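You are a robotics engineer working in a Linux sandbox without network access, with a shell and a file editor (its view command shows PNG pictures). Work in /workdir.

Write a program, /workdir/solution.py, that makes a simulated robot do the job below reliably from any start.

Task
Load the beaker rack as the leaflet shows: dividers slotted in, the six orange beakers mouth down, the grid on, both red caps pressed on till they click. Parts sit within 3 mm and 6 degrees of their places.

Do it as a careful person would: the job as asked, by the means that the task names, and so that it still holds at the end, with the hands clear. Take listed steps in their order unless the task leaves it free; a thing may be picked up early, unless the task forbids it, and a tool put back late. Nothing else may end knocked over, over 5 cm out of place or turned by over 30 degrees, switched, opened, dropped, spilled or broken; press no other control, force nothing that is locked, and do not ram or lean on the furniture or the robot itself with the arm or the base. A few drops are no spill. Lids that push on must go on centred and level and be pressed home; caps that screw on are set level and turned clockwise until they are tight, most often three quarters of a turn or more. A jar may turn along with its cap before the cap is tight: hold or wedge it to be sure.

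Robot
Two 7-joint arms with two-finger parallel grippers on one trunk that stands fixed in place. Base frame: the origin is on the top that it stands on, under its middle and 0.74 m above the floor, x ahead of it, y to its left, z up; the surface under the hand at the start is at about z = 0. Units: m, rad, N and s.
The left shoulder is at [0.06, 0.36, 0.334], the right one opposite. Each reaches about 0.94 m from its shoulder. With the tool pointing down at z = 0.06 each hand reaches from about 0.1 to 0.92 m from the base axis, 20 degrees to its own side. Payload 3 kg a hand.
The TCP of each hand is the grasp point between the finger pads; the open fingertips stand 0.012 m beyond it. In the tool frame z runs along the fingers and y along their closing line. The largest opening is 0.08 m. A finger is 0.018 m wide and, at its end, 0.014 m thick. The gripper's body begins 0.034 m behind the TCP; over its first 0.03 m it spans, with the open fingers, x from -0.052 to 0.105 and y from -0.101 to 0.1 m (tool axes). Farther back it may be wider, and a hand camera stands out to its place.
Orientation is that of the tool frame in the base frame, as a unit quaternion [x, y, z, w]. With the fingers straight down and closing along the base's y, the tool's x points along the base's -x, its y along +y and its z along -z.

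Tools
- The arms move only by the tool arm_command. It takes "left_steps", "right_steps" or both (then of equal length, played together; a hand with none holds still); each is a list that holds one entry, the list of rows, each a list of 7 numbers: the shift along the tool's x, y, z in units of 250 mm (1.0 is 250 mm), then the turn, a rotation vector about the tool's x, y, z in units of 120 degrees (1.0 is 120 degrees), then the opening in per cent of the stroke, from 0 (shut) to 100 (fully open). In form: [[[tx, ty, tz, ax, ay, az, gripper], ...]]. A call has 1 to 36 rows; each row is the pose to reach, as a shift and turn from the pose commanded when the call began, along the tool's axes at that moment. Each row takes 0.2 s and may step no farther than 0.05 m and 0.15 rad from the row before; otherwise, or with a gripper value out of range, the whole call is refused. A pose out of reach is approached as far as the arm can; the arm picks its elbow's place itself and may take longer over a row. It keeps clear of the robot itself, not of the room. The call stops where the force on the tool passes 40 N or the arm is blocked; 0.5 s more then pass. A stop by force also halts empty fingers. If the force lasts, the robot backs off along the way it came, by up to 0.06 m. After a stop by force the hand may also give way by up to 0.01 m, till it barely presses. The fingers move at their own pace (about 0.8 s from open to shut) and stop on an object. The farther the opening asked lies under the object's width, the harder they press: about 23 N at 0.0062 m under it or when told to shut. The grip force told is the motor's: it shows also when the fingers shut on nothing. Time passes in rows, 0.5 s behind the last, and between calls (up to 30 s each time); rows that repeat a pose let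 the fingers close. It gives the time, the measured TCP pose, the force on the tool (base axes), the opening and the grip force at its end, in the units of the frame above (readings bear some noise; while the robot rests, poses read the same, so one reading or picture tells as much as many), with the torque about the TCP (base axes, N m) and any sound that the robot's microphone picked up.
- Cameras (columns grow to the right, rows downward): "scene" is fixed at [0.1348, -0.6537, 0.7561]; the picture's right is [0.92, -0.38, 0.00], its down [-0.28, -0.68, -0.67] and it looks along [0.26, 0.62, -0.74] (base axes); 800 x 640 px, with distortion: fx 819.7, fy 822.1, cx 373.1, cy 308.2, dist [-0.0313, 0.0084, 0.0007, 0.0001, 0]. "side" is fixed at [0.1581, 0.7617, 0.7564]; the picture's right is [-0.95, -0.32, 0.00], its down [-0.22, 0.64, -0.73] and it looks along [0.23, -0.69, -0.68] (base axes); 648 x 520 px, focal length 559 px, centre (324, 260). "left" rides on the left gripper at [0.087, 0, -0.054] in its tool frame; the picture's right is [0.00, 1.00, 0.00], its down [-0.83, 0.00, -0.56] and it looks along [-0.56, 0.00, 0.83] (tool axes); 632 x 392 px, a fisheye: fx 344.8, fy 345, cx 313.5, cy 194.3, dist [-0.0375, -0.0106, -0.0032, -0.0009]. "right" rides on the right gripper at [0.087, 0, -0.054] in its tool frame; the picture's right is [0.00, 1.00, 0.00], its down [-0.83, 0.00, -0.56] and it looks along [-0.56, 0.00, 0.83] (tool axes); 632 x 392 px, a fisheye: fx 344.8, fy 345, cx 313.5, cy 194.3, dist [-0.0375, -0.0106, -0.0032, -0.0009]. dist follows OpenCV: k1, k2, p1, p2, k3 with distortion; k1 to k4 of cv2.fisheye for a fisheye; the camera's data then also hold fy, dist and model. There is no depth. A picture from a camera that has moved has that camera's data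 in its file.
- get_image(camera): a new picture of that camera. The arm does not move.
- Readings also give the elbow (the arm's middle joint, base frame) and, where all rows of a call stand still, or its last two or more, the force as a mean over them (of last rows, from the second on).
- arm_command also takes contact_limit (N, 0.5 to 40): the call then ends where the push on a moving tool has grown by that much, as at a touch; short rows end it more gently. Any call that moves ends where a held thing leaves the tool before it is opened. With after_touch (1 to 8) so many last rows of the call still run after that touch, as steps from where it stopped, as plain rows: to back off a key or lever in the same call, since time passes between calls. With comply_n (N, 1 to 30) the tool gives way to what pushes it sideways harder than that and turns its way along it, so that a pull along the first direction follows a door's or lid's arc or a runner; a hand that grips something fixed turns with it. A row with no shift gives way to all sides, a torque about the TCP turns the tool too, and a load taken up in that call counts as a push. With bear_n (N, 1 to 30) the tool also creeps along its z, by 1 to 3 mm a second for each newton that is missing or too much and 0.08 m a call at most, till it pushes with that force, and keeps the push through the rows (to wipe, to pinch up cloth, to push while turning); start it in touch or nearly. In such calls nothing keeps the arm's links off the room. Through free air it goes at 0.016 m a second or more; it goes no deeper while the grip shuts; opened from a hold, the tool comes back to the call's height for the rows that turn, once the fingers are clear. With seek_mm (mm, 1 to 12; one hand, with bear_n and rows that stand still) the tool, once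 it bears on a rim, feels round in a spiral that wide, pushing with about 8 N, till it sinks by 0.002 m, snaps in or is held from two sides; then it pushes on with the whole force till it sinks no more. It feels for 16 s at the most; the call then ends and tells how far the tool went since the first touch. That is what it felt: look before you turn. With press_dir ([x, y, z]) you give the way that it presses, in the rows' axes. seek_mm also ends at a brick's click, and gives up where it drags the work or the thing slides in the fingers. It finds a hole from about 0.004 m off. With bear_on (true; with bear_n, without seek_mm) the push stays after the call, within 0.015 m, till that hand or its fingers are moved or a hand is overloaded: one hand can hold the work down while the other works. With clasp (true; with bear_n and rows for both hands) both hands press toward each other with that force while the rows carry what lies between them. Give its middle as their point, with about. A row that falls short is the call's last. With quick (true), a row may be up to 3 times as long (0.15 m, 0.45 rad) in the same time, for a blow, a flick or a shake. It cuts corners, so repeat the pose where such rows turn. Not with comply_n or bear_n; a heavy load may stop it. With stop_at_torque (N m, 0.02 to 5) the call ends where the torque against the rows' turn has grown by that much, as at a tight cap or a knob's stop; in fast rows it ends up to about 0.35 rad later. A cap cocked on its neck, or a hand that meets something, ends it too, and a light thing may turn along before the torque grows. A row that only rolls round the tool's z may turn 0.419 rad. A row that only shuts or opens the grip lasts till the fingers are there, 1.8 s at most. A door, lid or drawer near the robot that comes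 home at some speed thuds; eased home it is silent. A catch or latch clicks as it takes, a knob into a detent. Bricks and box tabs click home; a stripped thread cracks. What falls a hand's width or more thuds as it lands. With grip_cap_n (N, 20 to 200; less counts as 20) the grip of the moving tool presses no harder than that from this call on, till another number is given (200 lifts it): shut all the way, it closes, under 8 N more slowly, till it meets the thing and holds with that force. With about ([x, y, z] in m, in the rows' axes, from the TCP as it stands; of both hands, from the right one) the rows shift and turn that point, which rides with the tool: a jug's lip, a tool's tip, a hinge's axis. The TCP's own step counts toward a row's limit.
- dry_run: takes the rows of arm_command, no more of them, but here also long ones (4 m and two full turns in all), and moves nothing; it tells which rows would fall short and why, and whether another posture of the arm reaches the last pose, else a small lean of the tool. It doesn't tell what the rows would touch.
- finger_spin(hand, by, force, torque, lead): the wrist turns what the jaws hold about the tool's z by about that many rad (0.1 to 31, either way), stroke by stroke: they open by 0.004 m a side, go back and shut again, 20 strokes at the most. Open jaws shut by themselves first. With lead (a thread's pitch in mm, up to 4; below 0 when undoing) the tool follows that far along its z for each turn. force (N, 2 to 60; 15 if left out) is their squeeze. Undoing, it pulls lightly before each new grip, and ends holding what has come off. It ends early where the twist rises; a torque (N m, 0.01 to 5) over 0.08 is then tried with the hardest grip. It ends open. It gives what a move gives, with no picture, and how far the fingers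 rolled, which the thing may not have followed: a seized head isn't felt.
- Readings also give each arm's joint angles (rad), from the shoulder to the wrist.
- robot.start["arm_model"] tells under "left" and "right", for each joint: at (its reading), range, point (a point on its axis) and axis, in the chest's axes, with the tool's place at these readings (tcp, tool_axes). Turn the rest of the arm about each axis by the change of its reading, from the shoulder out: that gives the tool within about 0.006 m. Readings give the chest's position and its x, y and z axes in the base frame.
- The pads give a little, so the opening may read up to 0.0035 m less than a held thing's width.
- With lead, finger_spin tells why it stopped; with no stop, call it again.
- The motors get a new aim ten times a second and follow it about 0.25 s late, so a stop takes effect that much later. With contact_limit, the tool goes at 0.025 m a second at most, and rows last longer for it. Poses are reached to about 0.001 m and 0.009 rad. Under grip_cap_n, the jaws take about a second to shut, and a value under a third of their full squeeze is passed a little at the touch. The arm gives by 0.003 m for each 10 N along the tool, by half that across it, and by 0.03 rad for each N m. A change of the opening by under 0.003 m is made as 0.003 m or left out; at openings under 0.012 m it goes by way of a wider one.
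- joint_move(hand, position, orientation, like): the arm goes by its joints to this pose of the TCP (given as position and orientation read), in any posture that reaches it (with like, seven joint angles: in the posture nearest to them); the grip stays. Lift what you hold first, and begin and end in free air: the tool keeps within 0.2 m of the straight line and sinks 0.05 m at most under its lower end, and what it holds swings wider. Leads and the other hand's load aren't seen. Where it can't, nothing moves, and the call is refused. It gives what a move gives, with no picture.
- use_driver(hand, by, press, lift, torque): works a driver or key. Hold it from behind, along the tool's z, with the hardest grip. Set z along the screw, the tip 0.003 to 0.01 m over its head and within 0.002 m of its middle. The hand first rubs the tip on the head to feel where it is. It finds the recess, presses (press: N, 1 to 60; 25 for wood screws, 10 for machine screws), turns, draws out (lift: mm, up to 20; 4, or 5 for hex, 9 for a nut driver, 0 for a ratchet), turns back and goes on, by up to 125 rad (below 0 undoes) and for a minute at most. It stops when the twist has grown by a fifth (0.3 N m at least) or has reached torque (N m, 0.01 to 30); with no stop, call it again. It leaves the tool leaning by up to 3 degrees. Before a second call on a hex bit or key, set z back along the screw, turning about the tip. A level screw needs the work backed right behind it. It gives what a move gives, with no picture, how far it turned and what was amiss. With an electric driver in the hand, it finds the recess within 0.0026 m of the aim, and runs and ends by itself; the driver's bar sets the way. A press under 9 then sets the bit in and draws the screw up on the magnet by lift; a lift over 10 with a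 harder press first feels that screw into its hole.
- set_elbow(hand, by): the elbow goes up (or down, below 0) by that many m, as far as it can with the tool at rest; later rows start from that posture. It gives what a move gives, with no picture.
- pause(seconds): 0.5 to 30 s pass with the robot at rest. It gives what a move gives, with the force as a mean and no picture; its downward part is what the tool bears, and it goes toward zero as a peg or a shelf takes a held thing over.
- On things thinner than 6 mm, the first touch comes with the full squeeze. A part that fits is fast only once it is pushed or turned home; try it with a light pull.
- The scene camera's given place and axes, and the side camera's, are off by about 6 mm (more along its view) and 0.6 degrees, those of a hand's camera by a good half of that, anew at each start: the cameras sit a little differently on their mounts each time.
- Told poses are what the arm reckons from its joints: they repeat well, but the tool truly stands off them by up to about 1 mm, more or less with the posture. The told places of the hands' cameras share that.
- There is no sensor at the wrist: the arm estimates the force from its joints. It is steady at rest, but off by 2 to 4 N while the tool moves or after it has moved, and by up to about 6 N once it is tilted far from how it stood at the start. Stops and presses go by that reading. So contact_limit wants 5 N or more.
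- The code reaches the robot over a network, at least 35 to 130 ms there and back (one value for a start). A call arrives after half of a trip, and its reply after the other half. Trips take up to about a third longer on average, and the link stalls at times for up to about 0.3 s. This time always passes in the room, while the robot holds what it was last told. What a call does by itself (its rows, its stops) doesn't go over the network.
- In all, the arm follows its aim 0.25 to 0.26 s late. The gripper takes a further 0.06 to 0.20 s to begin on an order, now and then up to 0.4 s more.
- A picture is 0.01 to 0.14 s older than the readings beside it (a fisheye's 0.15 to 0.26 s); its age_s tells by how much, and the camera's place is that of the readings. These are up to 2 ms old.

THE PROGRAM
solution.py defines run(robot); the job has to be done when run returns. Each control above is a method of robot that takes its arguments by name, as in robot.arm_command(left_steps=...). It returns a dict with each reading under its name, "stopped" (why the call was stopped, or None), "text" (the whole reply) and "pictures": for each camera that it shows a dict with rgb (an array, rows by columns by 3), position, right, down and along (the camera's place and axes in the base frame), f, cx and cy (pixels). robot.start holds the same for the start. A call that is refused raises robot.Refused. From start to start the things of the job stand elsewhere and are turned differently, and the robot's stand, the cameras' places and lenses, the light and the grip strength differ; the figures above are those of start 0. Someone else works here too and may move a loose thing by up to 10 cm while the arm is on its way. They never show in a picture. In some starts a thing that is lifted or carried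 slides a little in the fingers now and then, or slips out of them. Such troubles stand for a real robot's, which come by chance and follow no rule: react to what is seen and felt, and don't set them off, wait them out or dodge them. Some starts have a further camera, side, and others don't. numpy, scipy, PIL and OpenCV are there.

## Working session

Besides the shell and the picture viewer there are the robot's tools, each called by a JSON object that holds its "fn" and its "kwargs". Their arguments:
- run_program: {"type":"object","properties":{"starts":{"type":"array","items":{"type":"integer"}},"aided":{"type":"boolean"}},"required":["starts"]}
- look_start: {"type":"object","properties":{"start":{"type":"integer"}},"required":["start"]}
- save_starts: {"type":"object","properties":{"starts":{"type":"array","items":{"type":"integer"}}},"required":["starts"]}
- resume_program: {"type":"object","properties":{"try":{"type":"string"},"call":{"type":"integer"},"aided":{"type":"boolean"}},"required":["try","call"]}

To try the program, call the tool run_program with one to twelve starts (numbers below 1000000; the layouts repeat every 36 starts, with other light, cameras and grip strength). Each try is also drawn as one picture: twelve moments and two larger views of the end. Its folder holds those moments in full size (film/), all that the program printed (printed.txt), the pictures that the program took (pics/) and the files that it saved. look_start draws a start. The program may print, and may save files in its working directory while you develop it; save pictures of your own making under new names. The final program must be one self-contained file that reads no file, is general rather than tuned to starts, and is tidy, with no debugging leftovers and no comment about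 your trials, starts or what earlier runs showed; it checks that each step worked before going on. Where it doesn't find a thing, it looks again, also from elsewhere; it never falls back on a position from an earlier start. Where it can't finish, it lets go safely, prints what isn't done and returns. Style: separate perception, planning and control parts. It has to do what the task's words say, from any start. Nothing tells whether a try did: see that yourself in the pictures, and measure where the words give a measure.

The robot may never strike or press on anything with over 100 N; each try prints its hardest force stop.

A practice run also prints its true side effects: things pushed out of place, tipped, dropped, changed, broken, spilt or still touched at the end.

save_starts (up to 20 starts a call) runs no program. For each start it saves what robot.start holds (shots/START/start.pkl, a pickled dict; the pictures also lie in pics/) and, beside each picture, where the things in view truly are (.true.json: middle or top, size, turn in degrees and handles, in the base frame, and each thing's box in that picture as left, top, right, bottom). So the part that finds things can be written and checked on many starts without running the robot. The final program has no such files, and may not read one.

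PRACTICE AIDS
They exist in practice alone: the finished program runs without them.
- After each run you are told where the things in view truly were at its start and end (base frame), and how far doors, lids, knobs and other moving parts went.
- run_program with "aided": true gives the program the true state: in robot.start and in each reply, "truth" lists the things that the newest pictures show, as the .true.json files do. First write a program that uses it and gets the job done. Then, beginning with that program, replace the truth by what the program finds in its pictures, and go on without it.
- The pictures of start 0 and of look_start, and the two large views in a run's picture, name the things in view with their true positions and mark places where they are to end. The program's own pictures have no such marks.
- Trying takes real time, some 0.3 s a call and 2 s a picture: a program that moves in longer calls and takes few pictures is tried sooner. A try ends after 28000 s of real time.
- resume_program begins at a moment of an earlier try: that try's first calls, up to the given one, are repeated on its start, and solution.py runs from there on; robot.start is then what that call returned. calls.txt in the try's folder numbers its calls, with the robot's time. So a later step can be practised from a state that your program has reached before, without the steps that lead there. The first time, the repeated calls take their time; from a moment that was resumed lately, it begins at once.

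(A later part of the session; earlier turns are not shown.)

```bash
cd /workdir; cat src/00_head.py src/10_geometry.py src/20_shapes.py
```

```text
"""Load the beaker rack as its leaflet shows.

The order is: long divider, two short dividers, six beakers mouth down, the
grid, and two caps pressed on until they click.

The file has five parts: geometry, the shapes of the things, perception,
planning and control, followed by the job that ties them together.
Poses are 4 x 4 matrices in the base frame; units are m, rad, N and s.
"""
import contextlib
import itertools
import math
from dataclasses import dataclass, field
from functools import cache, cached_property

import cv2
import numpy as np
from scipy import ndimage
from scipy.optimize import least_squares, linear_sum_assignment
from scipy.spatial.transform import Rotation

DEGREE = math.pi / 180
SIDES = ("right", "left")


class Setback(Exception):
    """A step did not work; it may be tried again."""


class Refusal(Setback):
    """The robot would not carry out a call."""


class Impasse(Setback):
    """An arm has no clear way to where it should go."""


class Loss(Setback):
    """A thing is not where it was thought to be."""

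    def __init__(self, thing):
        super().__init__(f"the {thing.shape.name} is lost")
        self.thing = thing


class GiveUp(Exception):
    """The job cannot be finished."""
# =============================================================================
# Geometry
# =============================================================================

X, Y, Z = np.eye(3)


def pose(position=(0, 0, 0), rotation=None):
    matrix = np.eye(4)
    matrix[:3, 3] = position
    if rotation is not None:
        matrix[:3, :3] = rotation
    return matrix


def shift(x=0.0, y=0.0, z=0.0):
    return pose((x, y, z))


def turn(axis, angle):
    return pose(rotation=Rotation.from_rotvec(np.asarray(axis) * angle).as_matrix())


def twist(vector):
    """The pose of a shift and a rotation vector."""
    return pose(vector[:3], Rotation.from_rotvec(vector[3:]).as_matrix())


def untwist(matrix):
    return np.r_[matrix[:3, 3], Rotation.from_matrix(matrix[:3, :3]).as_rotvec()]


def inverse(matrix):
    return pose(-matrix[:3, :3].T @ matrix[:3, 3], matrix[:3, :3].T)


def apply(matrix, points):
    return np.asarray(points) @ matrix[:3, :3].T + matrix[:3, 3]


def carried(points, poses):
    """The points at each of the poses."""
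    return points @ poses[:, :3, :3].transpose(0, 2, 1) + poses[:, None, :3, 3]


def unit(vectors):
    return vectors / (np.linalg.norm(vectors, axis=-1, keepdims=True) + 1e-12)


def wrap(angle, period=2 * math.pi):
    return (angle + period / 2) % period - period / 2


def heading(matrix):
    """The turn of a pose about the vertical, read from its y axis."""
    return math.atan2(-matrix[0, 1], matrix[1, 1])


def lean(matrix):
    """The angle between a pose's z axis and the vertical."""
    return math.acos(np.clip(matrix[2, 2], -1, 1))


def levelled(matrix):
    """The pose turned about its own z axis until its y axis is level."""
    return matrix @ turn(Z, math.atan2(matrix[2, 1], matrix[2, 0]))


def gap(first, second):
    """The distance and the angle between two poses."""
    step = untwist(inverse(first) @ second)
    return np.linalg.norm(step[:3]), np.linalg.norm(step[3:])


def downward(yaw=0.0, pitch=0.0):
    """A tool orientation with the fingers down.

    At yaw 0 the camera is on the robot's side of the hand; a positive pitch
    lifts the camera and makes it look more steeply down.
    """
    return turn(Z, yaw) @ turn(Y, pitch + math.pi)


@dataclass
class Solid:
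    """A box whose upright edges are rounded by `corner`, grown by `pad`."""

    frame: np.ndarray
    half: np.ndarray
    corner: float = 0.0
    pad: float = 0.0

    @classmethod
    def box(cls, x, y, z, corner=0.0):
        limits = np.array([x, y, z], float)
        return cls(pose(limits.mean(1)), np.abs(np.diff(limits))[:, 0] / 2, corner)

    @classmethod
    def cylinder(cls, radius, z, x=0.0, y=0.0):
        return cls.box((x - radius, x + radius), (y - radius, y + radius), z, radius)

    @classmethod
    def ball(cls, centre, radius):
        return cls(pose(centre), np.zeros(3), pad=radius)

    def moved(self, matrix):
        return Solid(matrix @ self.frame, self.half, self.corner, self.pad)

    def grown(self, margin):
        return Solid(self.frame, self.half, self.corner, self.pad + margin)

    @cached_property
    def bounds(self):
        """The lowest and the highest coordinates of the solid."""
        reach = np.abs(self.frame[:3, :3]) @ self.half + self.pad
        return self.frame[:3, 3] - reach, self.frame[:3, 3] + reach

    def distance(self, points):
        beyond = np.abs((points - self.frame[:3, 3]) @ self.frame[:3, :3]) - self.half
        x, y, z = beyond[..., 0] + self.corner, beyond[..., 1] + self.corner, beyond[..., 2]
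        flat = self._outside(x, y) - self.corner
        return self._outside(flat, z) - self.pad

    @staticmethod
    def _outside(a, b):
        return np.sqrt(np.maximum(a, 0) ** 2 + np.maximum(b, 0) ** 2) + np.minimum(np.maximum(a, b), 0)

    def span(self, eye, rays):
        """The distances at which unit rays from the eye enter and leave this solid."""
        start = (eye - self.frame[:3, 3]) @ self.frame[:3, :3]
        rays = rays @ self.frame[:3, :3] + 1e-9
        half = self.half + self.pad
        first, second = (-half - start) / rays, (half - start) / rays
        enter, leave = np.maximum(np.minimum(first, second).max(1), 0), np.maximum(first, second).min(1)
        if self.corner:
            square = (rays[:, :2] ** 2).sum(1)
            nearest = -(rays[:, :2] @ start[:2]) / square
            room = half[0] ** 2 - ((start[:2] + nearest[:, None] * rays[:, :2]) ** 2).sum(1)
            chord = np.sqrt(np.maximum(room, 0) / square)
            enter, leave = np.maximum(enter, nearest - chord), np.minimum(leave, nearest + chord)
        return enter, leave

    def hides(self, eye, points, slack=0.0015):
        """Which of the points lie behind this solid, seen from the eye."""
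        length = np.linalg.norm(points - eye, axis=1)
        enter, leave = self.span(eye, (points - eye) / length[:, None])
        return np.minimum(leave, length - slack) - enter > 1e-4

    def skin(self, spacing):
        """Points spread over the surface."""
        axes = [np.linspace(-h, h, math.ceil(2 * h / spacing) + 1) for h in self.half]
        points = np.stack(np.meshgrid(*axes), -1).reshape(-1, 3)
        points = points[(np.abs(points) >= self.half - 1e-9).any(1)]
        if self.corner:
            radius = np.linalg.norm(points[:, :2], axis=1, keepdims=True)
            points[:, :2] *= np.minimum(1, self.corner / (radius + 1e-9))
        return apply(self.frame, points)


def placed(solids, matrix):
    return [solid.moved(matrix) for solid in solids]


def grown(solids, margin):
    return [solid.grown(margin) for solid in solids]


def skin_of(solids, spacing):
    return np.vstack([solid.skin(spacing) for solid in solids])
# =============================================================================
# Shapes: the hand, and the parts with their origin in the middle of their foot
# =============================================================================

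STROKE = 0.08
FINGERTIP = 0.012
CAMERA_MOUNT = pose((0.0867, 0, -0.0535),
                    Rotation.from_matrix([[0, -0.8268, -0.5625], [1, 0, 0], [0, -0.5625, 0.8268]]).as_matrix())
BODY_SOLIDS = [
    Solid.box((-0.023, 0.023), (-0.102, 0.102), (-0.06, -0.034)),
    Solid.box((-0.032, 0.032), (-0.104, 0.104), (-0.14, -0.06)),
    Solid.box((-0.053, -0.023), (-0.02, 0.02), (-0.085, -0.043)),
    Solid.box((0.023, 0.075), (-0.008, 0.008), (-0.1, -0.066)),
    Solid.box((0.07, 0.111), (-0.018, 0.018), (-0.084, -0.046)),
]
BODY_SKIN = np.vstack([solid.skin(spacing) for solid, spacing
                       in zip(BODY_SOLIDS, (0.009, 0.03, 0.012, 0.02, 0.012))])


def finger_solids(opening):
    segments = ((0, 0.014, 0.009, (-0.008, FINGERTIP)),
                (0.007, 0.020, 0.0105, (-0.022, -0.008)),
                (0.012, 0.027, 0.0115, (-0.036, -0.022)))
    return [Solid.box((-half, half), (sign * (opening / 2 + near), sign * (opening / 2 + far)), z)
            for sign in (1, -1) for near, far, half, z in segments]


def hand_solids(opening):
    return BODY_SOLIDS + finger_solids(opening)


@cache
def hand_skin(opening):
    return np.vstack([BODY_SKIN, skin_of(finger_solids(opening), 0.008)])


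def fixed_solids(shoulders):
    """The robot's own post and arm bases."""
    solids = [Solid.cylinder(0.06, (0, 0.13), -0.01), Solid.cylinder(0.03, (0, 1.2), -0.05)]
    for x, y, z in shoulders:
        solids += [Solid.cylinder(0.065, (0, z), x, y), Solid.cylinder(0.08, (0, 0.14), x, y),
                   Solid.box((x - 0.16, x + 0.02), (y - 0.1, y + 0.1), (0, 0.09)), Solid.ball((x, y, z), 0.1)]
    return solids


def rectangle(half_x, half_y, x=0.0, y=0.0):
    return np.array([[1, -1], [1, 1], [-1, 1], [-1, -1]]) * (half_x, half_y) + (x, y)


def circle(radius, x=0.0, corners=40):
    angles = np.arange(corners) * 2 * math.pi / corners
    return radius * np.c_[np.cos(angles), np.sin(angles)] + (x, 0)


def loft(layers, spacing, foot=True):
    """Samples on the edges of a body through (polygon, height) layers; a hole runs clockwise.

    Each sample holds a point and the normals of the two faces that meet there.
    """
    rings = np.array([np.c_[polygon, np.full(len(polygon), z)] for polygon, z in layers])
    onward = np.roll(rings, -1, 1)
    walls = unit(np.cross((onward - rings)[:-1], np.diff(rings, axis=0)))
    flat = np.broadcast_to(Z, rings[:1].shape)
    faces = np.concatenate([-flat, walls, flat])
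    before = np.roll(walls, 1, 1)
    level = np.stack([rings, onward, faces[1:], faces[:-1]], 2)[0 if foot else 1:]
    upright = np.stack([rings[:-1], rings[1:], before, walls], 2)
    upright = upright[np.cross(before, walls)[..., 2] > 0] if foot else upright[:0, 0]
    samples = []
    for first, last, *normals in np.concatenate([level.reshape(-1, 4, 3), upright]):
        count = max(1, round(np.linalg.norm(last - first) / spacing))
        samples += [(first + (last - first) * (k + 0.5) / count, *normals) for k in range(count)]
    return np.array(samples)


def prism(polygon, z, spacing, foot=True):
    return loft([(polygon, z[0]), (polygon, z[1])], spacing, foot)


def lathe(profile, spacing, x=0.0, corners=40):
    return loft([(circle(radius, x, corners), z) for radius, z in profile], spacing)


def moved_edges(edges, matrix):
    edges = edges @ matrix[:3, :3].T
    edges[:, 0] += matrix[:3, 3]
    return edges


@dataclass(eq=False)
class Shape:
    """What a kind of thing looks like and what room it takes."""

    name: str
    solids: list
    edges: np.ndarray
    colour: str
    levels: tuple               # heights at which its sections tell it from other things
    contrast: tuple = None      # weights of red, green and blue that make it brighter than its ground
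    creased: bool = True        # whether the edges of its top show against its own sides
    symmetry: float = math.pi   # the turn about its z axis that leaves it as it is; 0 if any does
    lattice: float = 0.0015     # how deep one can look into its solids
    sheet: bool = False         # whether only the edges of the face toward the eye count
    mark: "Thing" = None        # what tells which way up it is, where its outline does not
    waist: float = 0.0          # the height about which it looks the same turned over

    @property
    def round(self):
        return not self.symmetry

    @cached_property
    def skin(self):
        return skin_of(self.solids, 0.012)

    @cached_property
    def middle(self):
        return (self.skin.min(0) + self.skin.max(0)) / 2


@dataclass(eq=False)
class Thing:
    """A shape at a pose; `support` is the share of its edges that a picture showed there."""

    shape: Shape
    pose: np.ndarray
    support: float = 0.0

    @property
    def solids(self):
        return placed(self.shape.solids, self.pose)

    @property
    def skin(self):
        return apply(self.pose, self.shape.skin)

    @property
    def middle(self):
        return apply(self.pose, self.shape.middle)

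    def distance(self, points):
        return np.min([solid.distance(points) for solid in self.solids], axis=0)

    def overlaps(self, other):
        """Whether the two take up the same room, so that they cannot both be there."""
        return np.mean(other.distance(self.skin) < 0.003) > 0.4


def overturn(height):
    """The half turn about the x axis at that height."""
    return shift(z=2 * height) @ turn(X, math.pi)


RACK_INSIDE = (0.1001, 0.0661)
RACK_RIM = 0.0498
RACK_FLOOR = 0.0048
PIN_X = 0.113
POST_TOP = 0.0875
PIN_TOP = 0.108
CROSS_X = 0.034
CELL_X, CELL_Y = 0.068, 0.034
DIVIDER_HEIGHT = 0.056
DIVIDER_THICKNESS = 0.004
BEAKER_HEIGHT = 0.08
GRID_PLATE = 0.005
GRID_HEIGHT = 0.028
CAP_HEIGHT = 0.02
STAND_TOP = 0.008
STAND_SLOTS = (-0.052, 0, 0.052)


def rack_shape():
    outer, inner = (0.1049, 0.0708), RACK_INSIDE
    edges = [prism(rectangle(*outer), (0.0007, RACK_RIM), 0.004),
             prism(rectangle(*inner)[::-1], (0, RACK_RIM), 0.004, foot=False)]
    for column, row in itertools.product(np.arange(-7.5, 8), np.arange(-4.5, 5)):
        hole = rectangle(0.003, 0.003, 0.012135 * column, 0.0126 * row)
        edges.append(prism(hole[::-1], (0, RACK_FLOOR), 0.01, foot=False))
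    solids = [Solid.box((-outer[0], outer[0]), (-outer[1], outer[1]), (0, RACK_FLOOR))]
    for sign in (1, -1):
        edges += [prism(rectangle(0.0079, 0.0107, sign * PIN_X), (0.0007, POST_TOP), 0.004),
                  lathe([(0.004, POST_TOP), (0.004, PIN_TOP - 0.003), (0.002, PIN_TOP)], 0.002, sign * PIN_X, 10)]
        solids += [Solid.box((sign * inner[0], sign * outer[0]), (-outer[1], outer[1]), (0, RACK_RIM)),
                   Solid.box((-outer[0], outer[0]), (sign * inner[1], sign * outer[1]), (0, RACK_RIM)),
                   Solid.box((sign * 0.1051, sign * 0.1209), (-0.0107, 0.0107), (0, POST_TOP)),
                   Solid.cylinder(0.004, (POST_TOP, PIN_TOP), sign * PIN_X)]
    return Shape("rack", solids, np.vstack(edges), "blue", (0.003, 0.048), (-0.8, 0, 1))


def divider_shape(name, half, windows, top_notches=(), foot_notches=()):
    height, thick = DIVIDER_HEIGHT, DIVIDER_THICKNESS / 2
    outline = [(-half, 0.004), (0.002 - half, 0)]
    for x in foot_notches:
        outline += [(x - 0.0025, 0), (x - 0.0025, height / 2), (x + 0.0025, height / 2), (x + 0.0025, 0)]
    outline += [(half - 0.002, 0), (half, 0.004), (half, height)]
    for x in top_notches:
        outline += [(x + 0.0025, height), (x + 0.0025, height / 2), (x - 0.0025, height / 2), (x - 0.0025, height)]
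    outline += [(-half, height)]
    edges = [prism(np.array(outline), (-thick, thick), 0.004)]
    edges += [prism(rectangle(0.0035, 0.014, x, height / 2)[::-1], (-thick, thick), 0.007)
              for x in sorted({sign * x for x in windows for sign in (1, -1)})]
    solids = [Solid.box((-half, half), (-thick, thick), (0, height))]
    return Shape(name, solids, moved_edges(np.vstack(edges), turn(X, math.pi / 2)), "pale", (0.054,), lattice=0.008)


def grid_shape():
    bar, spine, plate = 0.0024, 0.011, (0, GRID_PLATE)
    columns, rows = np.linspace(-0.0891, 0.0891, 6), (0.026, 0.0432)
    quarter = [(0.125, spine), (columns[-1] + bar, spine), (columns[-1] + bar, rows[1] + bar)]
    half = np.vstack([quarter, np.array(quarter)[::-1] * (-1, 1)])
    edges = [prism(np.vstack([half, -half]), plate, 0.004, foot=False)]
    solids = [Solid.box((-0.125, 0.125), (-spine, spine), plate),
              Solid.box((-0.03, 0.03), (-0.006, 0.006), (0, GRID_HEIGHT))]
    solids += [Solid.box((x - bar, x + bar), (-rows[1], rows[1]), plate) for x in columns]
    for sign in (1, -1):
        edges.append(prism(circle(0.0045, sign * PIN_X, 16)[::-1], plate, 0.004, foot=False))
        solids += [Solid.box((-0.091, 0.091), (sign * y - bar, sign * y + bar), plate) for y in rows]
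        for near, far in ((spine, rows[0] - bar), (rows[0] + bar, rows[1] - bar)):
            for left, right in zip(columns + bar, columns[1:] - bar):
                cell = rectangle((right - left) / 2, (far - near) / 2, (left + right) / 2, sign * (near + far) / 2)
                edges.append(prism(cell[::-1], plate, 0.006, foot=False))
    edges.append(moved_edges(np.vstack(edges), overturn(GRID_PLATE / 2)))
    rim = prism(rectangle(0.029, 0.0056), (0, GRID_HEIGHT - 0.001), 0.003, foot=False)
    handle = Shape("handle", [], rim, "pale", (), (0.5, 0, 0.5), sheet=True)
    return Shape("grid", solids, np.vstack(edges), "pale", (0.004,), (0.5, 0, 0.5),
                 sheet=True, mark=Thing(handle, np.eye(4)), waist=GRID_PLATE / 2)


def cap_shape():
    rim = prism(circle(0.004, corners=24), (-0.001, 0), 0.002, foot=False)
    hole = Shape("hole", [], rim, "red", (), (-0.4, 0, 0), sheet=True)
    return Shape("cap", [Solid.cylinder(0.01, (0, CAP_HEIGHT))],
                 lathe([(0.0097, 0), (0.0097, 0.017), (0.0075, CAP_HEIGHT)], 0.002),
                 "red", (0.002, 0.018), (1, -1.5, 0), creased=False, symmetry=0, lattice=1,
                 mark=Thing(hole, overturn(0)), waist=CAP_HEIGHT / 2)


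def leaflet_shape():
    half, depth, foot, height = 0.21, 0.184, 0.006, 0.265
    length = math.hypot(height - foot, depth)
    front = shift(z=foot) @ turn(Y, -math.atan2(height - foot, depth))
    board = Solid.box((0, length), (-half, half), (-0.02, 0)).moved(front)
    floor = Solid.box((-0.003, depth + 0.007), (-half, half), (0, foot))
    back = Solid.box((depth - 0.06, depth + 0.007), (-half, half), (0, 0.17))
    edges = prism(rectangle(length / 2, half, length / 2), (-0.001, 0), 0.01, foot=False)
    return Shape("leaflet", [board, floor, back], moved_edges(edges, front), "covered", (0.003,), (1, -0.5, 0.5),
                 symmetry=2 * math.pi, lattice=0.01)


def stand_shape():
    solids = [Solid.box((-0.06, 0.06), (-0.07, 0.07), (0, STAND_TOP))]
    solids += [Solid.box((x - 0.008, x + 0.008), (slot + y - 0.002, slot + y + 0.002), (STAND_TOP, 0.027))
               for x in (0.049, -0.049) for slot in STAND_SLOTS for y in (0.005, -0.005)]
    edges = prism(rectangle(0.06, 0.07), (0, STAND_TOP), 0.004, foot=False)
    return Shape("divider stand", solids, edges, "wood", (0.004,), (1, -1, 0))


RACK = rack_shape()
STAND = stand_shape()
GRID = grid_shape()
CAP = cap_shape()
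LEAFLET = leaflet_shape()
LONG_DIVIDER = divider_shape("long divider", 0.0993, (0, 0.016, 0.051, 0.067, 0.083),
                             top_notches=(CROSS_X, -CROSS_X))
SHORT_DIVIDER = divider_shape("short divider", 0.0653, (0.018, 0.034, 0.05), foot_notches=(0,))
BEAKER = Shape("beaker", [Solid.cylinder(0.028, (0, 0.03)), Solid.cylinder(0.0262, (0.03, 0.055)),
                          Solid.cylinder(0.025, (0.055, BEAKER_HEIGHT))],
               lathe([(0.0275, 0), (0.0234, 0.0785), (0.0218, BEAKER_HEIGHT)], 0.004),
               "orange", (0.004, 0.04, 0.076), (1, -0.5, -0.5), creased=False, symmetry=0, lattice=1)
DIVIDERS = (LONG_DIVIDER, SHORT_DIVIDER)
ORDER = (*DIVIDERS, BEAKER, GRID, CAP)


@dataclass(eq=False)
class Place:
    """Where a part belongs in the rack, and the height of its foot where it first can touch."""

    shape: Shape
    pose: np.ndarray
    mouth: float


PLACES = [Place(LONG_DIVIDER, shift(z=RACK_FLOOR), RACK_RIM)]
PLACES += [Place(SHORT_DIVIDER, shift(x, 0, RACK_FLOOR) @ turn(Z, math.pi / 2), RACK_RIM)
           for x in (CROSS_X, -CROSS_X)]
PLACES += [Place(BEAKER, shift(x, y, RACK_FLOOR), RACK_FLOOR + DIVIDER_HEIGHT)
           for x in (0, CELL_X, -CELL_X) for y in (CELL_Y, -CELL_Y)]
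PLACES += [Place(GRID, shift(z=POST_TOP), PIN_TOP)]
PLACES += [Place(CAP, shift(x, 0, POST_TOP + GRID_PLATE), PIN_TOP) for x in (PIN_X, -PIN_X)]
```

```bash
cd /workdir; sed -n 1,360p src/40_planning.py
```

```text
# =============================================================================
# Planning
# =============================================================================

JOINT_MARGINS = np.array([0.1, 0.1, 0.1, 0.03, 0.1, 0.12, 0.2])
STRETCHED_ELBOW = 0.95
LINK_RADIUS = 0.06
RAISED_POSTURES = ((-0.3, 0, 2.5, 0, 0.95), (-0.45, 0, 2.3, 0, 1.3), (-0.7, 0, 2.3, 0, 1.55))
STRIDE, SWING = 0.035, 0.13
HEADROOM = 0.034
SWING_MARGIN, GLIDE_MARGIN = 0.03, 0.012
BACK_OFF = 0.03
PARTING = 0.06
HUB = np.array([0.36, 0, 0])
STEEP = 0.45
LYING = 92
TIGHT = 0.0015
ROOMY = 1.8
ARM_MARGIN = 0.022


class Arm:
    """The kinematics of one arm, with its elbow kept above the line to the wrist."""

    def __init__(self, start, side):
        model = start["arm_model"][side]
        chest = pose(start["chest position"], np.array(start["chest axes"]).T)
        self.rest = np.array(model["at"])
        self.limits = np.array(model["range"])
        self.points = apply(chest, model["point"])
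        self.axes = unit(np.array(model["axis"]) @ chest[:3, :3].T)
        self.tool = chest @ pose(model["tcp"], np.array(model["tool_axes"]).T)
        self.spins = np.zeros((7, 1, 4, 4))     # how each joint's turn moves a point
        self.spins[:, 0, :3, :3] = np.cross(np.eye(3), self.axes[:, None])
        self.spins[:, 0, :3, 3] = np.cross(self.points, self.axes)
        self.shoulder = self.points[1]
        self.sense = np.sign(self.axes[0, 2])   # the arms are mirror images of each other

    def forward(self, angles):
        """Tool poses, joint points and joint axes for rows of joint angles."""
        turns = (angles - self.rest).T[..., None, None]
        joints = np.eye(4) + np.sin(turns) * self.spins + (1 - np.cos(turns)) * (self.spins @ self.spins)
        frames = np.stack(list(itertools.accumulate(joints, np.matmul)), 1)
        points, axes = ((frames[..., :3, :3] @ vectors[..., None])[..., 0] for vectors in (self.points, self.axes))
        return frames[:, -1] @ self.tool, points + frames[..., :3, 3], axes

    def azimuth(self, points):
        away = np.asarray(points)[..., :2] - self.shoulder[:2]
        return np.arctan2(away[..., 1], away[..., 0])

    def solve(self, poses):
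        """Joint angles for the poses, and by how much they stay inside their limits."""
        poses = np.asarray(poses)
        azimuth = self.azimuth(poses[:, :3, 3])
        angles = np.tile([0, 0.1, 0, 2.2, 0, 0.8, 0], (len(poses), 1))
        angles[:, 0] = self.sense * azimuth
        angles[:, 6] = self.sense * (azimuth - np.arctan2(-poses[:, 0, 1], poses[:, 1, 1]))
        moving = [0, 1, 3, 4, 5, 6]
        for _ in range(20):
            tools, points, axes = self.forward(angles)
            spin = np.cross(tools[:, :3, :3], poses[:, :3, :3], axis=1).sum(2) / 2
            error = np.c_[(poses - tools)[:, :3, 3], 0.3 * spin]
            if np.abs(error).max() < 1e-6:
                break
            rows = np.concatenate([np.cross(axes, tools[:, None, :3, 3] - points), 0.3 * axes], 2)
            rows = rows[:, moving]
            normal = rows @ rows.transpose(0, 2, 1) + 1e-4 * np.eye(6)
            step = np.linalg.solve(normal, rows @ error[:, :, None])[:, :, 0]
            angles[:, moving] += step / np.maximum(1, np.abs(step).max(1, keepdims=True) / 0.4)
            angles[:, 3] = np.clip(angles[:, 3], 0.6, 3.3)
        middle = self.limits[6].mean()
        angles[:, 6] = wrap(angles[:, 6] - middle) + middle
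        room = np.minimum(angles - self.limits[:, 0], self.limits[:, 1] - angles) - JOINT_MARGINS
        room = np.minimum(room.min(1), angles[:, 3] - STRETCHED_ELBOW)
        return angles, np.where(np.abs(tools - poses).max((1, 2)) < 1e-3, room, -1)

    def sweep(self, postures):
        """Rows of joint angles after the first posture through the others, in steps that the tool may take."""
        fine = np.vstack([np.linspace(a, b, 20, endpoint=False) for a, b in zip(postures, postures[1:])] + postures[-1:])
        tools = self.forward(fine)[0]
        turned = Rotation.from_matrix(tools[:, :3, :3])
        steps = np.max([np.linalg.norm(np.diff(tools[:, :3, 3], axis=0), axis=1) / STRIDE,
                        (turned[1:] * turned[:-1].inv()).magnitude() / SWING,
                        np.abs(np.diff(fine, axis=0)).max(1) / (1.5 * SWING)], axis=0)
        way = np.r_[0, np.cumsum(steps + 1e-4)]
        return np.array([np.interp(way[-1] * ease(way[-1]), way, joint) for joint in fine.T]).T

    def balls(self, angles):
        """Centres of the balls that cover the links; the first six cover the upper arm."""
        tools, points, axes = self.forward(angles)
        shoulder, upper, elbow, wrist, flange = (points[:, k] for k in (1, 2, 3, 4, 6))
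        forearm, inward, along = -self.sense * axes[:, 4], self.sense * axes[:, 5], tools[:, :3, 2]
        centres = [shoulder + side * axes[:, 1] for side in (0, 0.072, -0.072)]
        centres += [shoulder + part * (upper - shoulder) for part in (0.33, 0.62, 0.9)]
        centres += [elbow + side * axes[:, 3] for side in (0.055, -0.055)]
        centres += [wrist + back * forearm for back in (0.32, 0.25, 0.18)]
        centres += [wrist + 0.1 * forearm + 0.06 * inward, wrist + 0.072 * inward, wrist]
        centres += [flange - back * along for back in (0.05, 0.135)]
        return np.stack(centres, 1)

    def solids(self, angles, opening, margin=ARM_MARGIN):
        angles = np.array([angles])
        hand = placed(hand_solids(opening), self.forward(angles)[0][0])
        return grown(hand + [Solid.ball(centre, LINK_RADIUS) for centre in self.balls(angles)[0]], margin)


def slab(height):
    return Solid.box((-1, 2), (-2, 2), (-1, height))


def nearest(clouds, solids, ample=0.04):
    """For each cloud of points the distance to the nearest solid, up to `ample`."""
    points = np.ascontiguousarray(clouds.reshape(-1, 3).T)
    distances = np.full(points.shape[1], ample)
    bounds = np.array([solid.bounds for solid in solids]) + [[-ample], [ample]]
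    for k in np.flatnonzero(((bounds[:, 0] < points.max(1)) & (bounds[:, 1] > points.min(1))).all(1)):
        close = np.flatnonzero(((points > bounds[k, 0, :, None]) & (points < bounds[k, 1, :, None])).all(0))
        if len(close):
            distances[close] = np.minimum(distances[close], solids[k].distance(points[:, close].T))
    return distances.reshape(len(clouds), -1).min(1)


@dataclass
class Space:
    """What one arm has to keep clear of, and what it carries (in the tool frame)."""

    arm: Arm
    obstacles: list
    opening: float = STROKE
    load: list = field(default_factory=list)

    @cached_property
    def skin(self):
        return np.vstack([hand_skin(round(self.opening, 3))] + [solid.skin(0.012) for solid in self.load])

    def free(self, angles, ample=0.04):
        """For each row of joint angles, the distance to the nearest obstacle, up to `ample`."""
        links = nearest(self.arm.balls(angles)[:, 8:], self.obstacles, LINK_RADIUS + ample) - LINK_RADIUS
        return np.minimum(nearest(carried(self.skin, self.arm.forward(angles)[0]), self.obstacles, ample), links)

    def clearance(self, poses):
        """For each pose: the room left to the joints, and to the obstacles."""
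        angles, room = self.arm.solve(poses)
        free = np.full(len(angles), -1.0)
        if (room > 0).any():
            free[room > 0] = self.free(angles[room > 0])
        return room, free

    def route(self, start, goal):
        """Postures that lead clear of everything from the start's joint angles to the goal's pose, or None."""
        (end,), (room,) = self.arm.solve([goal])
        if room < 0 or self.free(end[None])[0] < 0:
            return None
        for margin in (SWING_MARGIN, GLIDE_MARGIN):
            for postures in self._detours(np.array([start, end])):
                if self.passable([start, *postures, end], margin):
                    return [*postures, end]
        for first, last in itertools.product(self._exits(start), self._exits(end)):
            for postures in self._detours(np.array([first, last])):
                if self.passable([first, *postures, last], GLIDE_MARGIN):
                    return [first, *postures, last, end]
        return None

    def passable(self, postures, margin):
        """Whether the way through the postures keeps the margin, or soon gains it from a tight end."""
        angles = self.arm.sweep(postures)
        first, last = self.free(np.array([postures[0], postures[-1]]))
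        rows = np.arange(len(angles))
        needed = np.minimum(margin, np.minimum(first + 0.003 * rows, last + 0.003 * rows[::-1]) - 0.003)
        return (self.free(angles) > needed).all()

    def _exits(self, angles):
        """Postures in the roomiest spots nearby to which a straight way leads from this one."""
        tool = self.arm.forward(angles[None])[0][0]
        ways = unit(np.array([*itertools.product((-1, 0, 1), (-1, 0, 1), (0, 1)), -tool[:3, 2]]))
        options, room = self.arm.solve([pose(length * way) @ tool for way in ways for length in (0.1, 0.2)])
        options = options[room > 0]
        if len(options):
            options = options[np.argsort(-self.free(options, 0.15))]
        return list(itertools.islice((option for option in options if self.passable([angles, option], 0.004)), 3))

    def _detours(self, ends):
        """Postures to pass between the two ends, from none to the widest detour."""
        yield []
        tools = self.arm.forward(ends)[0]
        inward = unit((HUB - tools[:, :3, 3]) * (1, 1, 0))
        for rise, aside in ((0.03, 0), (0.06, 0), (0.03, 0.06), (0.1, 0), (0.06, 0.12), (0.16, 0), (0.12, 0.2), (0.24, 0)):
            angles, room = self.arm.solve([pose(rise * Z + aside * way) @ tool for way, tool in zip(inward, tools)])
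            yield from (angles[:1][room[:1] > 0], angles[1:][room[1:] > 0], angles[room > 0])
        for posture in RAISED_POSTURES:
            raised = np.c_[ends[:, :1], [posture] * 2, ends[:, 6:]]
            yield from ([raised.mean(0)], raised[:1], raised[1:], raised)
        first, _, third, elbow, *wrist = ends[0]
        for bend in (min(elbow, 2.1), min(elbow, 1.7)):     # with the upper arm upright, a wound shoulder unwinds
            yield [np.array([first + part * third, 0, (1 - part) * third, bend, *wrist]) for part in (0, 1)]


def ease(count):
    """Fractions of a way of `count` full steps, with a gentle start and end."""
    steps = np.array([0.4] + [1.0] * max(0, math.ceil(count - 0.8)) + [0.4])
    return np.cumsum(steps) / steps.sum()


def line(start, goal, stride):
    """Poses along the straight way from start to goal."""
    step = untwist(inverse(start) @ goal)
    count = max(np.linalg.norm(step[:3]) / stride, np.linalg.norm(step[3:]) / SWING)
    return [start @ twist(step * part) for part in ease(count)]


def parking(arm):
    """Where a hand waits out of the other's way."""
    sign = np.sign(arm.shoulder[1])
    return shift(0.33, 0.66 * sign, 0.34) @ downward(45 * DEGREE * sign)


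# ---- where to look from -----------------------------------------------------

def gaze(target, yaw, pitch, distance, aim=(0, 0)):
    """The tool pose that has the target at that distance from its camera, at the aim in its picture."""
    tool = downward(yaw, pitch)
    tool[:3, 3] = target - apply(tool @ CAMERA_MOUNT, distance * unit(np.r_[aim, 1]))
    return tool


def vantages(space, target, distance, aside=False):
    """Clear tool poses from which the camera sees the target: in the middle, or also to a side."""
    aims = ((0, 0), (0.75, 0), (-0.75, 0), (0.6, 0.3), (-0.6, 0.3)) if aside else ((0, 0),)
    poses = np.array([gaze(target, yaw * DEGREE, pitch * DEGREE, reach * distance, aim)
                      for yaw in range(0, 360, 15) for pitch in (-10, 5, 20, 32)
                      for reach in (1, 1.15, 1.35, 1.6) for aim in aims])
    room, free = space.clearance(poses)
    return poses[(room > 0.08) & (free > HEADROOM) & (poses[:, 0, 3] > 0.03)]


def viewpoints(poses, space, camera, points, blockers, count, taken=()):
    """Those of the tool poses that show the points best, from directions unlike each other and those taken."""
    points = points[::len(points) // 40 + 1]
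    target = points.mean(0)
    eyes = (poses @ camera.mount)[:, :3, 3] - target
    blockers = [solid for solid in blockers if solid.distance(target) < 0.3]
    shown = np.array([Viewpoint(camera, tool, space.opening).past(space.load).shows(points, blockers).mean()
                      for tool in poses])
    broadside = (unit(eyes) @ np.linalg.inv(np.cov(points.T) + 1e-5 * np.eye(3)) * unit(eyes)).sum(1)
    merit = 1.5 * shown - 3 * np.linalg.norm(eyes, axis=1) + 0.2 * np.log(broadside)
    directions, chosen = [unit(apply(tool, camera.mount[:3, 3]) - target) for tool in taken], []
    for _ in range(count):
        apart = np.min([np.linalg.norm(unit(eyes) - direction, axis=1) for direction in directions] or [0], axis=0)
        chosen.append(np.argmax(merit + np.minimum(apart, 0.9)))
        directions.append(unit(eyes[chosen[-1]]))
    return by_roll(poses[sorted(set(chosen))], space.arm)


def spread_out(poses, arm, count):
    """Some of the tool poses that differ most in their turn."""
    turned = Rotation.from_matrix(poses[:, :3, :3])
    low = 3 * poses[:, 2, 3]
    chosen = [np.argmin(low)]
    while len(chosen) < count:
        apart = np.min([(turned * turned[k].inv()).magnitude() for k in chosen], axis=0)
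        chosen.append(np.argmax(apart - low))
    return by_roll(poses[sorted(set(chosen))], arm)


def by_roll(poses, arm):
    return poses[np.argsort(arm.solve(poses)[0][:, 6])]


# ---- how to hold things -----------------------------------------------------

@dataclass(eq=False)
class Grip:
    """A tool pose in the frame of a thing, the thing's width there, and how awkward it is.

    With `graze` the fingertips go down to what the thing lies on; `play` is how much
    narrower the thing may turn out as the fingers shut.
    """

    tool: np.ndarray
    width: float
    cost: float = 0.0
    graze: bool = False
    play: float = 0.0045

    @property
    def taking(self):
        return min(STROKE, self.width + (0.012 if self.graze else 0.015))

    @property
    def leaving(self):
        return min(STROKE, max(0.014, self.width + 0.008))


def fitting(shape, grips):
    """The grips in which the hand stays clear of the thing itself."""
    return [grip for grip in grips
            if nearest(apply(grip.tool, hand_skin(round(grip.leaving, 3)))[None], shape.solids)[0] > 0.0005]


@cache
def usual_grips(shape):
    """The grips from above."""
    holds = {LONG_DIVIDER: [(x, 0.049, 0, DIVIDER_THICKNESS, 20 * abs(x)) for x in (0, 0.012, -0.012, 0.05, -0.05)],
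             SHORT_DIVIDER: [(sign * x, 0.05, 0, DIVIDER_THICKNESS, 25 * x)
                             for x in (0.018, 0.027, 0.036) for sign in (1, -1)],
             BEAKER: [(0, 0.074, 0, 0.048, 0), (0, 0.081, 0, 0.048, 0.9)],
             GRID: [(0, 0.021, math.pi / 2, 0.06, 0), (0, 0.021, 0, 0.012, 0.3)],
             CAP: [(0, 0.016, 0, 0.02, 0), (0, 0.021, 0, 0.02, 1.3)]}[shape]
    grips = []
    for (x, z, yaw, width, cost), pitch in itertools.product(holds, [*range(-40, 40, 8), *range(40, 57, 4)]):
        tool = downward(yaw, pitch * DEGREE)
        dip = lowest(tool, skin_of(finger_solids(width), 1)) + FINGERTIP
        toll = (pitch / 40) ** 2 + max(0, -pitch / 120)
        grips.append(Grip(shift(x, 0, z - dip * (shape is CAP)) @ tool, width, cost + toll))
    return fitting(shape, grips)


@cache
def other_grips(shape):
    """The grips for things that have fallen over."""
    sweep = [downward(0, pitch * DEGREE) for pitch in range(0, 360, 15)]
    if shape is BEAKER:
        holds = [(0.068, 0, 0.048), (0.055, 0.006, 0.05), (0.04, 0.014, 0.051), (0.015, 0.006, 0.054)]
        return fitting(shape, [Grip(shift(z=z) @ tool @ shift(z=-back), width, 1) for z, back, width in holds for tool in sweep])
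    if shape is CAP:
        grips = [Grip(pose(shape.middle) @ tool @ shift(z=-back), CAP_HEIGHT, 1 + 100 * back)
                 for back in (0.005, 0.008, 0.0105) for tool in sweep]
        for skew, pitch in itertools.product(np.radians(np.arange(22.5, 180, 22.5)), (60, 90, 120)):
            tool = pose(shape.middle) @ turn(X, skew) @ downward(0, pitch * DEGREE) @ shift(z=-0.008)
            grips.append(Grip(tool, CAP_HEIGHT * (math.sin(skew) + abs(math.cos(skew))), 2.5, play=0.012))
        return fitting(shape, grips)
    if shape is GRID:
        stem = [(shift(x, 0, GRID_PLATE / 2) @ tool, 0.022) for x in (0.108, 0.116) for tool in sweep]
        rim = [(shift(x, y, GRID_PLATE / 2) @ turn(X, math.pi / 2) @ tool, GRID_PLATE)
               for x, y in ((0.118, 0), *itertools.product((0, 0.0535, -0.0535), (0.04,))) for tool in sweep]
        return fitting(shape, [Grip(tool @ shift(z=-back), width, 1) for tool, width in stem + rim for back in (0, 0.005)])
    half, middle = shape.solids[0].half[0] - 0.008, DIVIDER_HEIGHT / 2
    stations = np.linspace(-half, half, 9)
    rim = [(x, z) for x in stations for z in (0.007, DIVIDER_HEIGHT - 0.007)] + [(half, middle), (-half, middle)]
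    grips = [Grip(shift(x, 0, z) @ tool, DIVIDER_THICKNESS, 0.8 + 8 * abs(x)) for x, z in rim for tool in sweep]
    for x, pitch, roll, flip in itertools.product(stations, (0, 15, -15, 30, -30), (0, 9, -9, 18, -18), (0, math.pi)):
        tool = shift(x, 0, middle) @ turn(X, math.pi / 2) @ downward(flip) @ turn(Y, pitch * DEGREE) @ turn(X, roll * DEGREE)
        tips = apply(tool, [(along, across, FINGERTIP) for along in (0.009, -0.009) for across in (middle, -middle)])
        depth = tips[:, 1].reshape(2, 2).max(0).min() - DIVIDER_THICKNESS / 2
        grips.append(Grip(shift(y=-depth) @ tool, DIVIDER_HEIGHT * math.cos(roll * DEGREE),
                          1 + 8 * abs(x) + 0.05 * abs(pitch) + 0.05 * abs(roll), graze=True))
    return fitting(shape, grips)


@cache
def spins(shape):
    """The turns about its own axis that leave a thing as it is."""
    return np.array([turn(Z, angle) for angle in np.arange(0, 2 * math.pi - 0.01, shape.symmetry or 10 * DEGREE)])


def backed_off(tools, distance):
    """The tools drawn back along their pads, as steeply upward as that goes."""
    closing = tools[..., :3, 1]
    backed = tools.copy()
    backed[..., :3, 3] += distance * unit(Z - closing * closing[..., 2:])
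```

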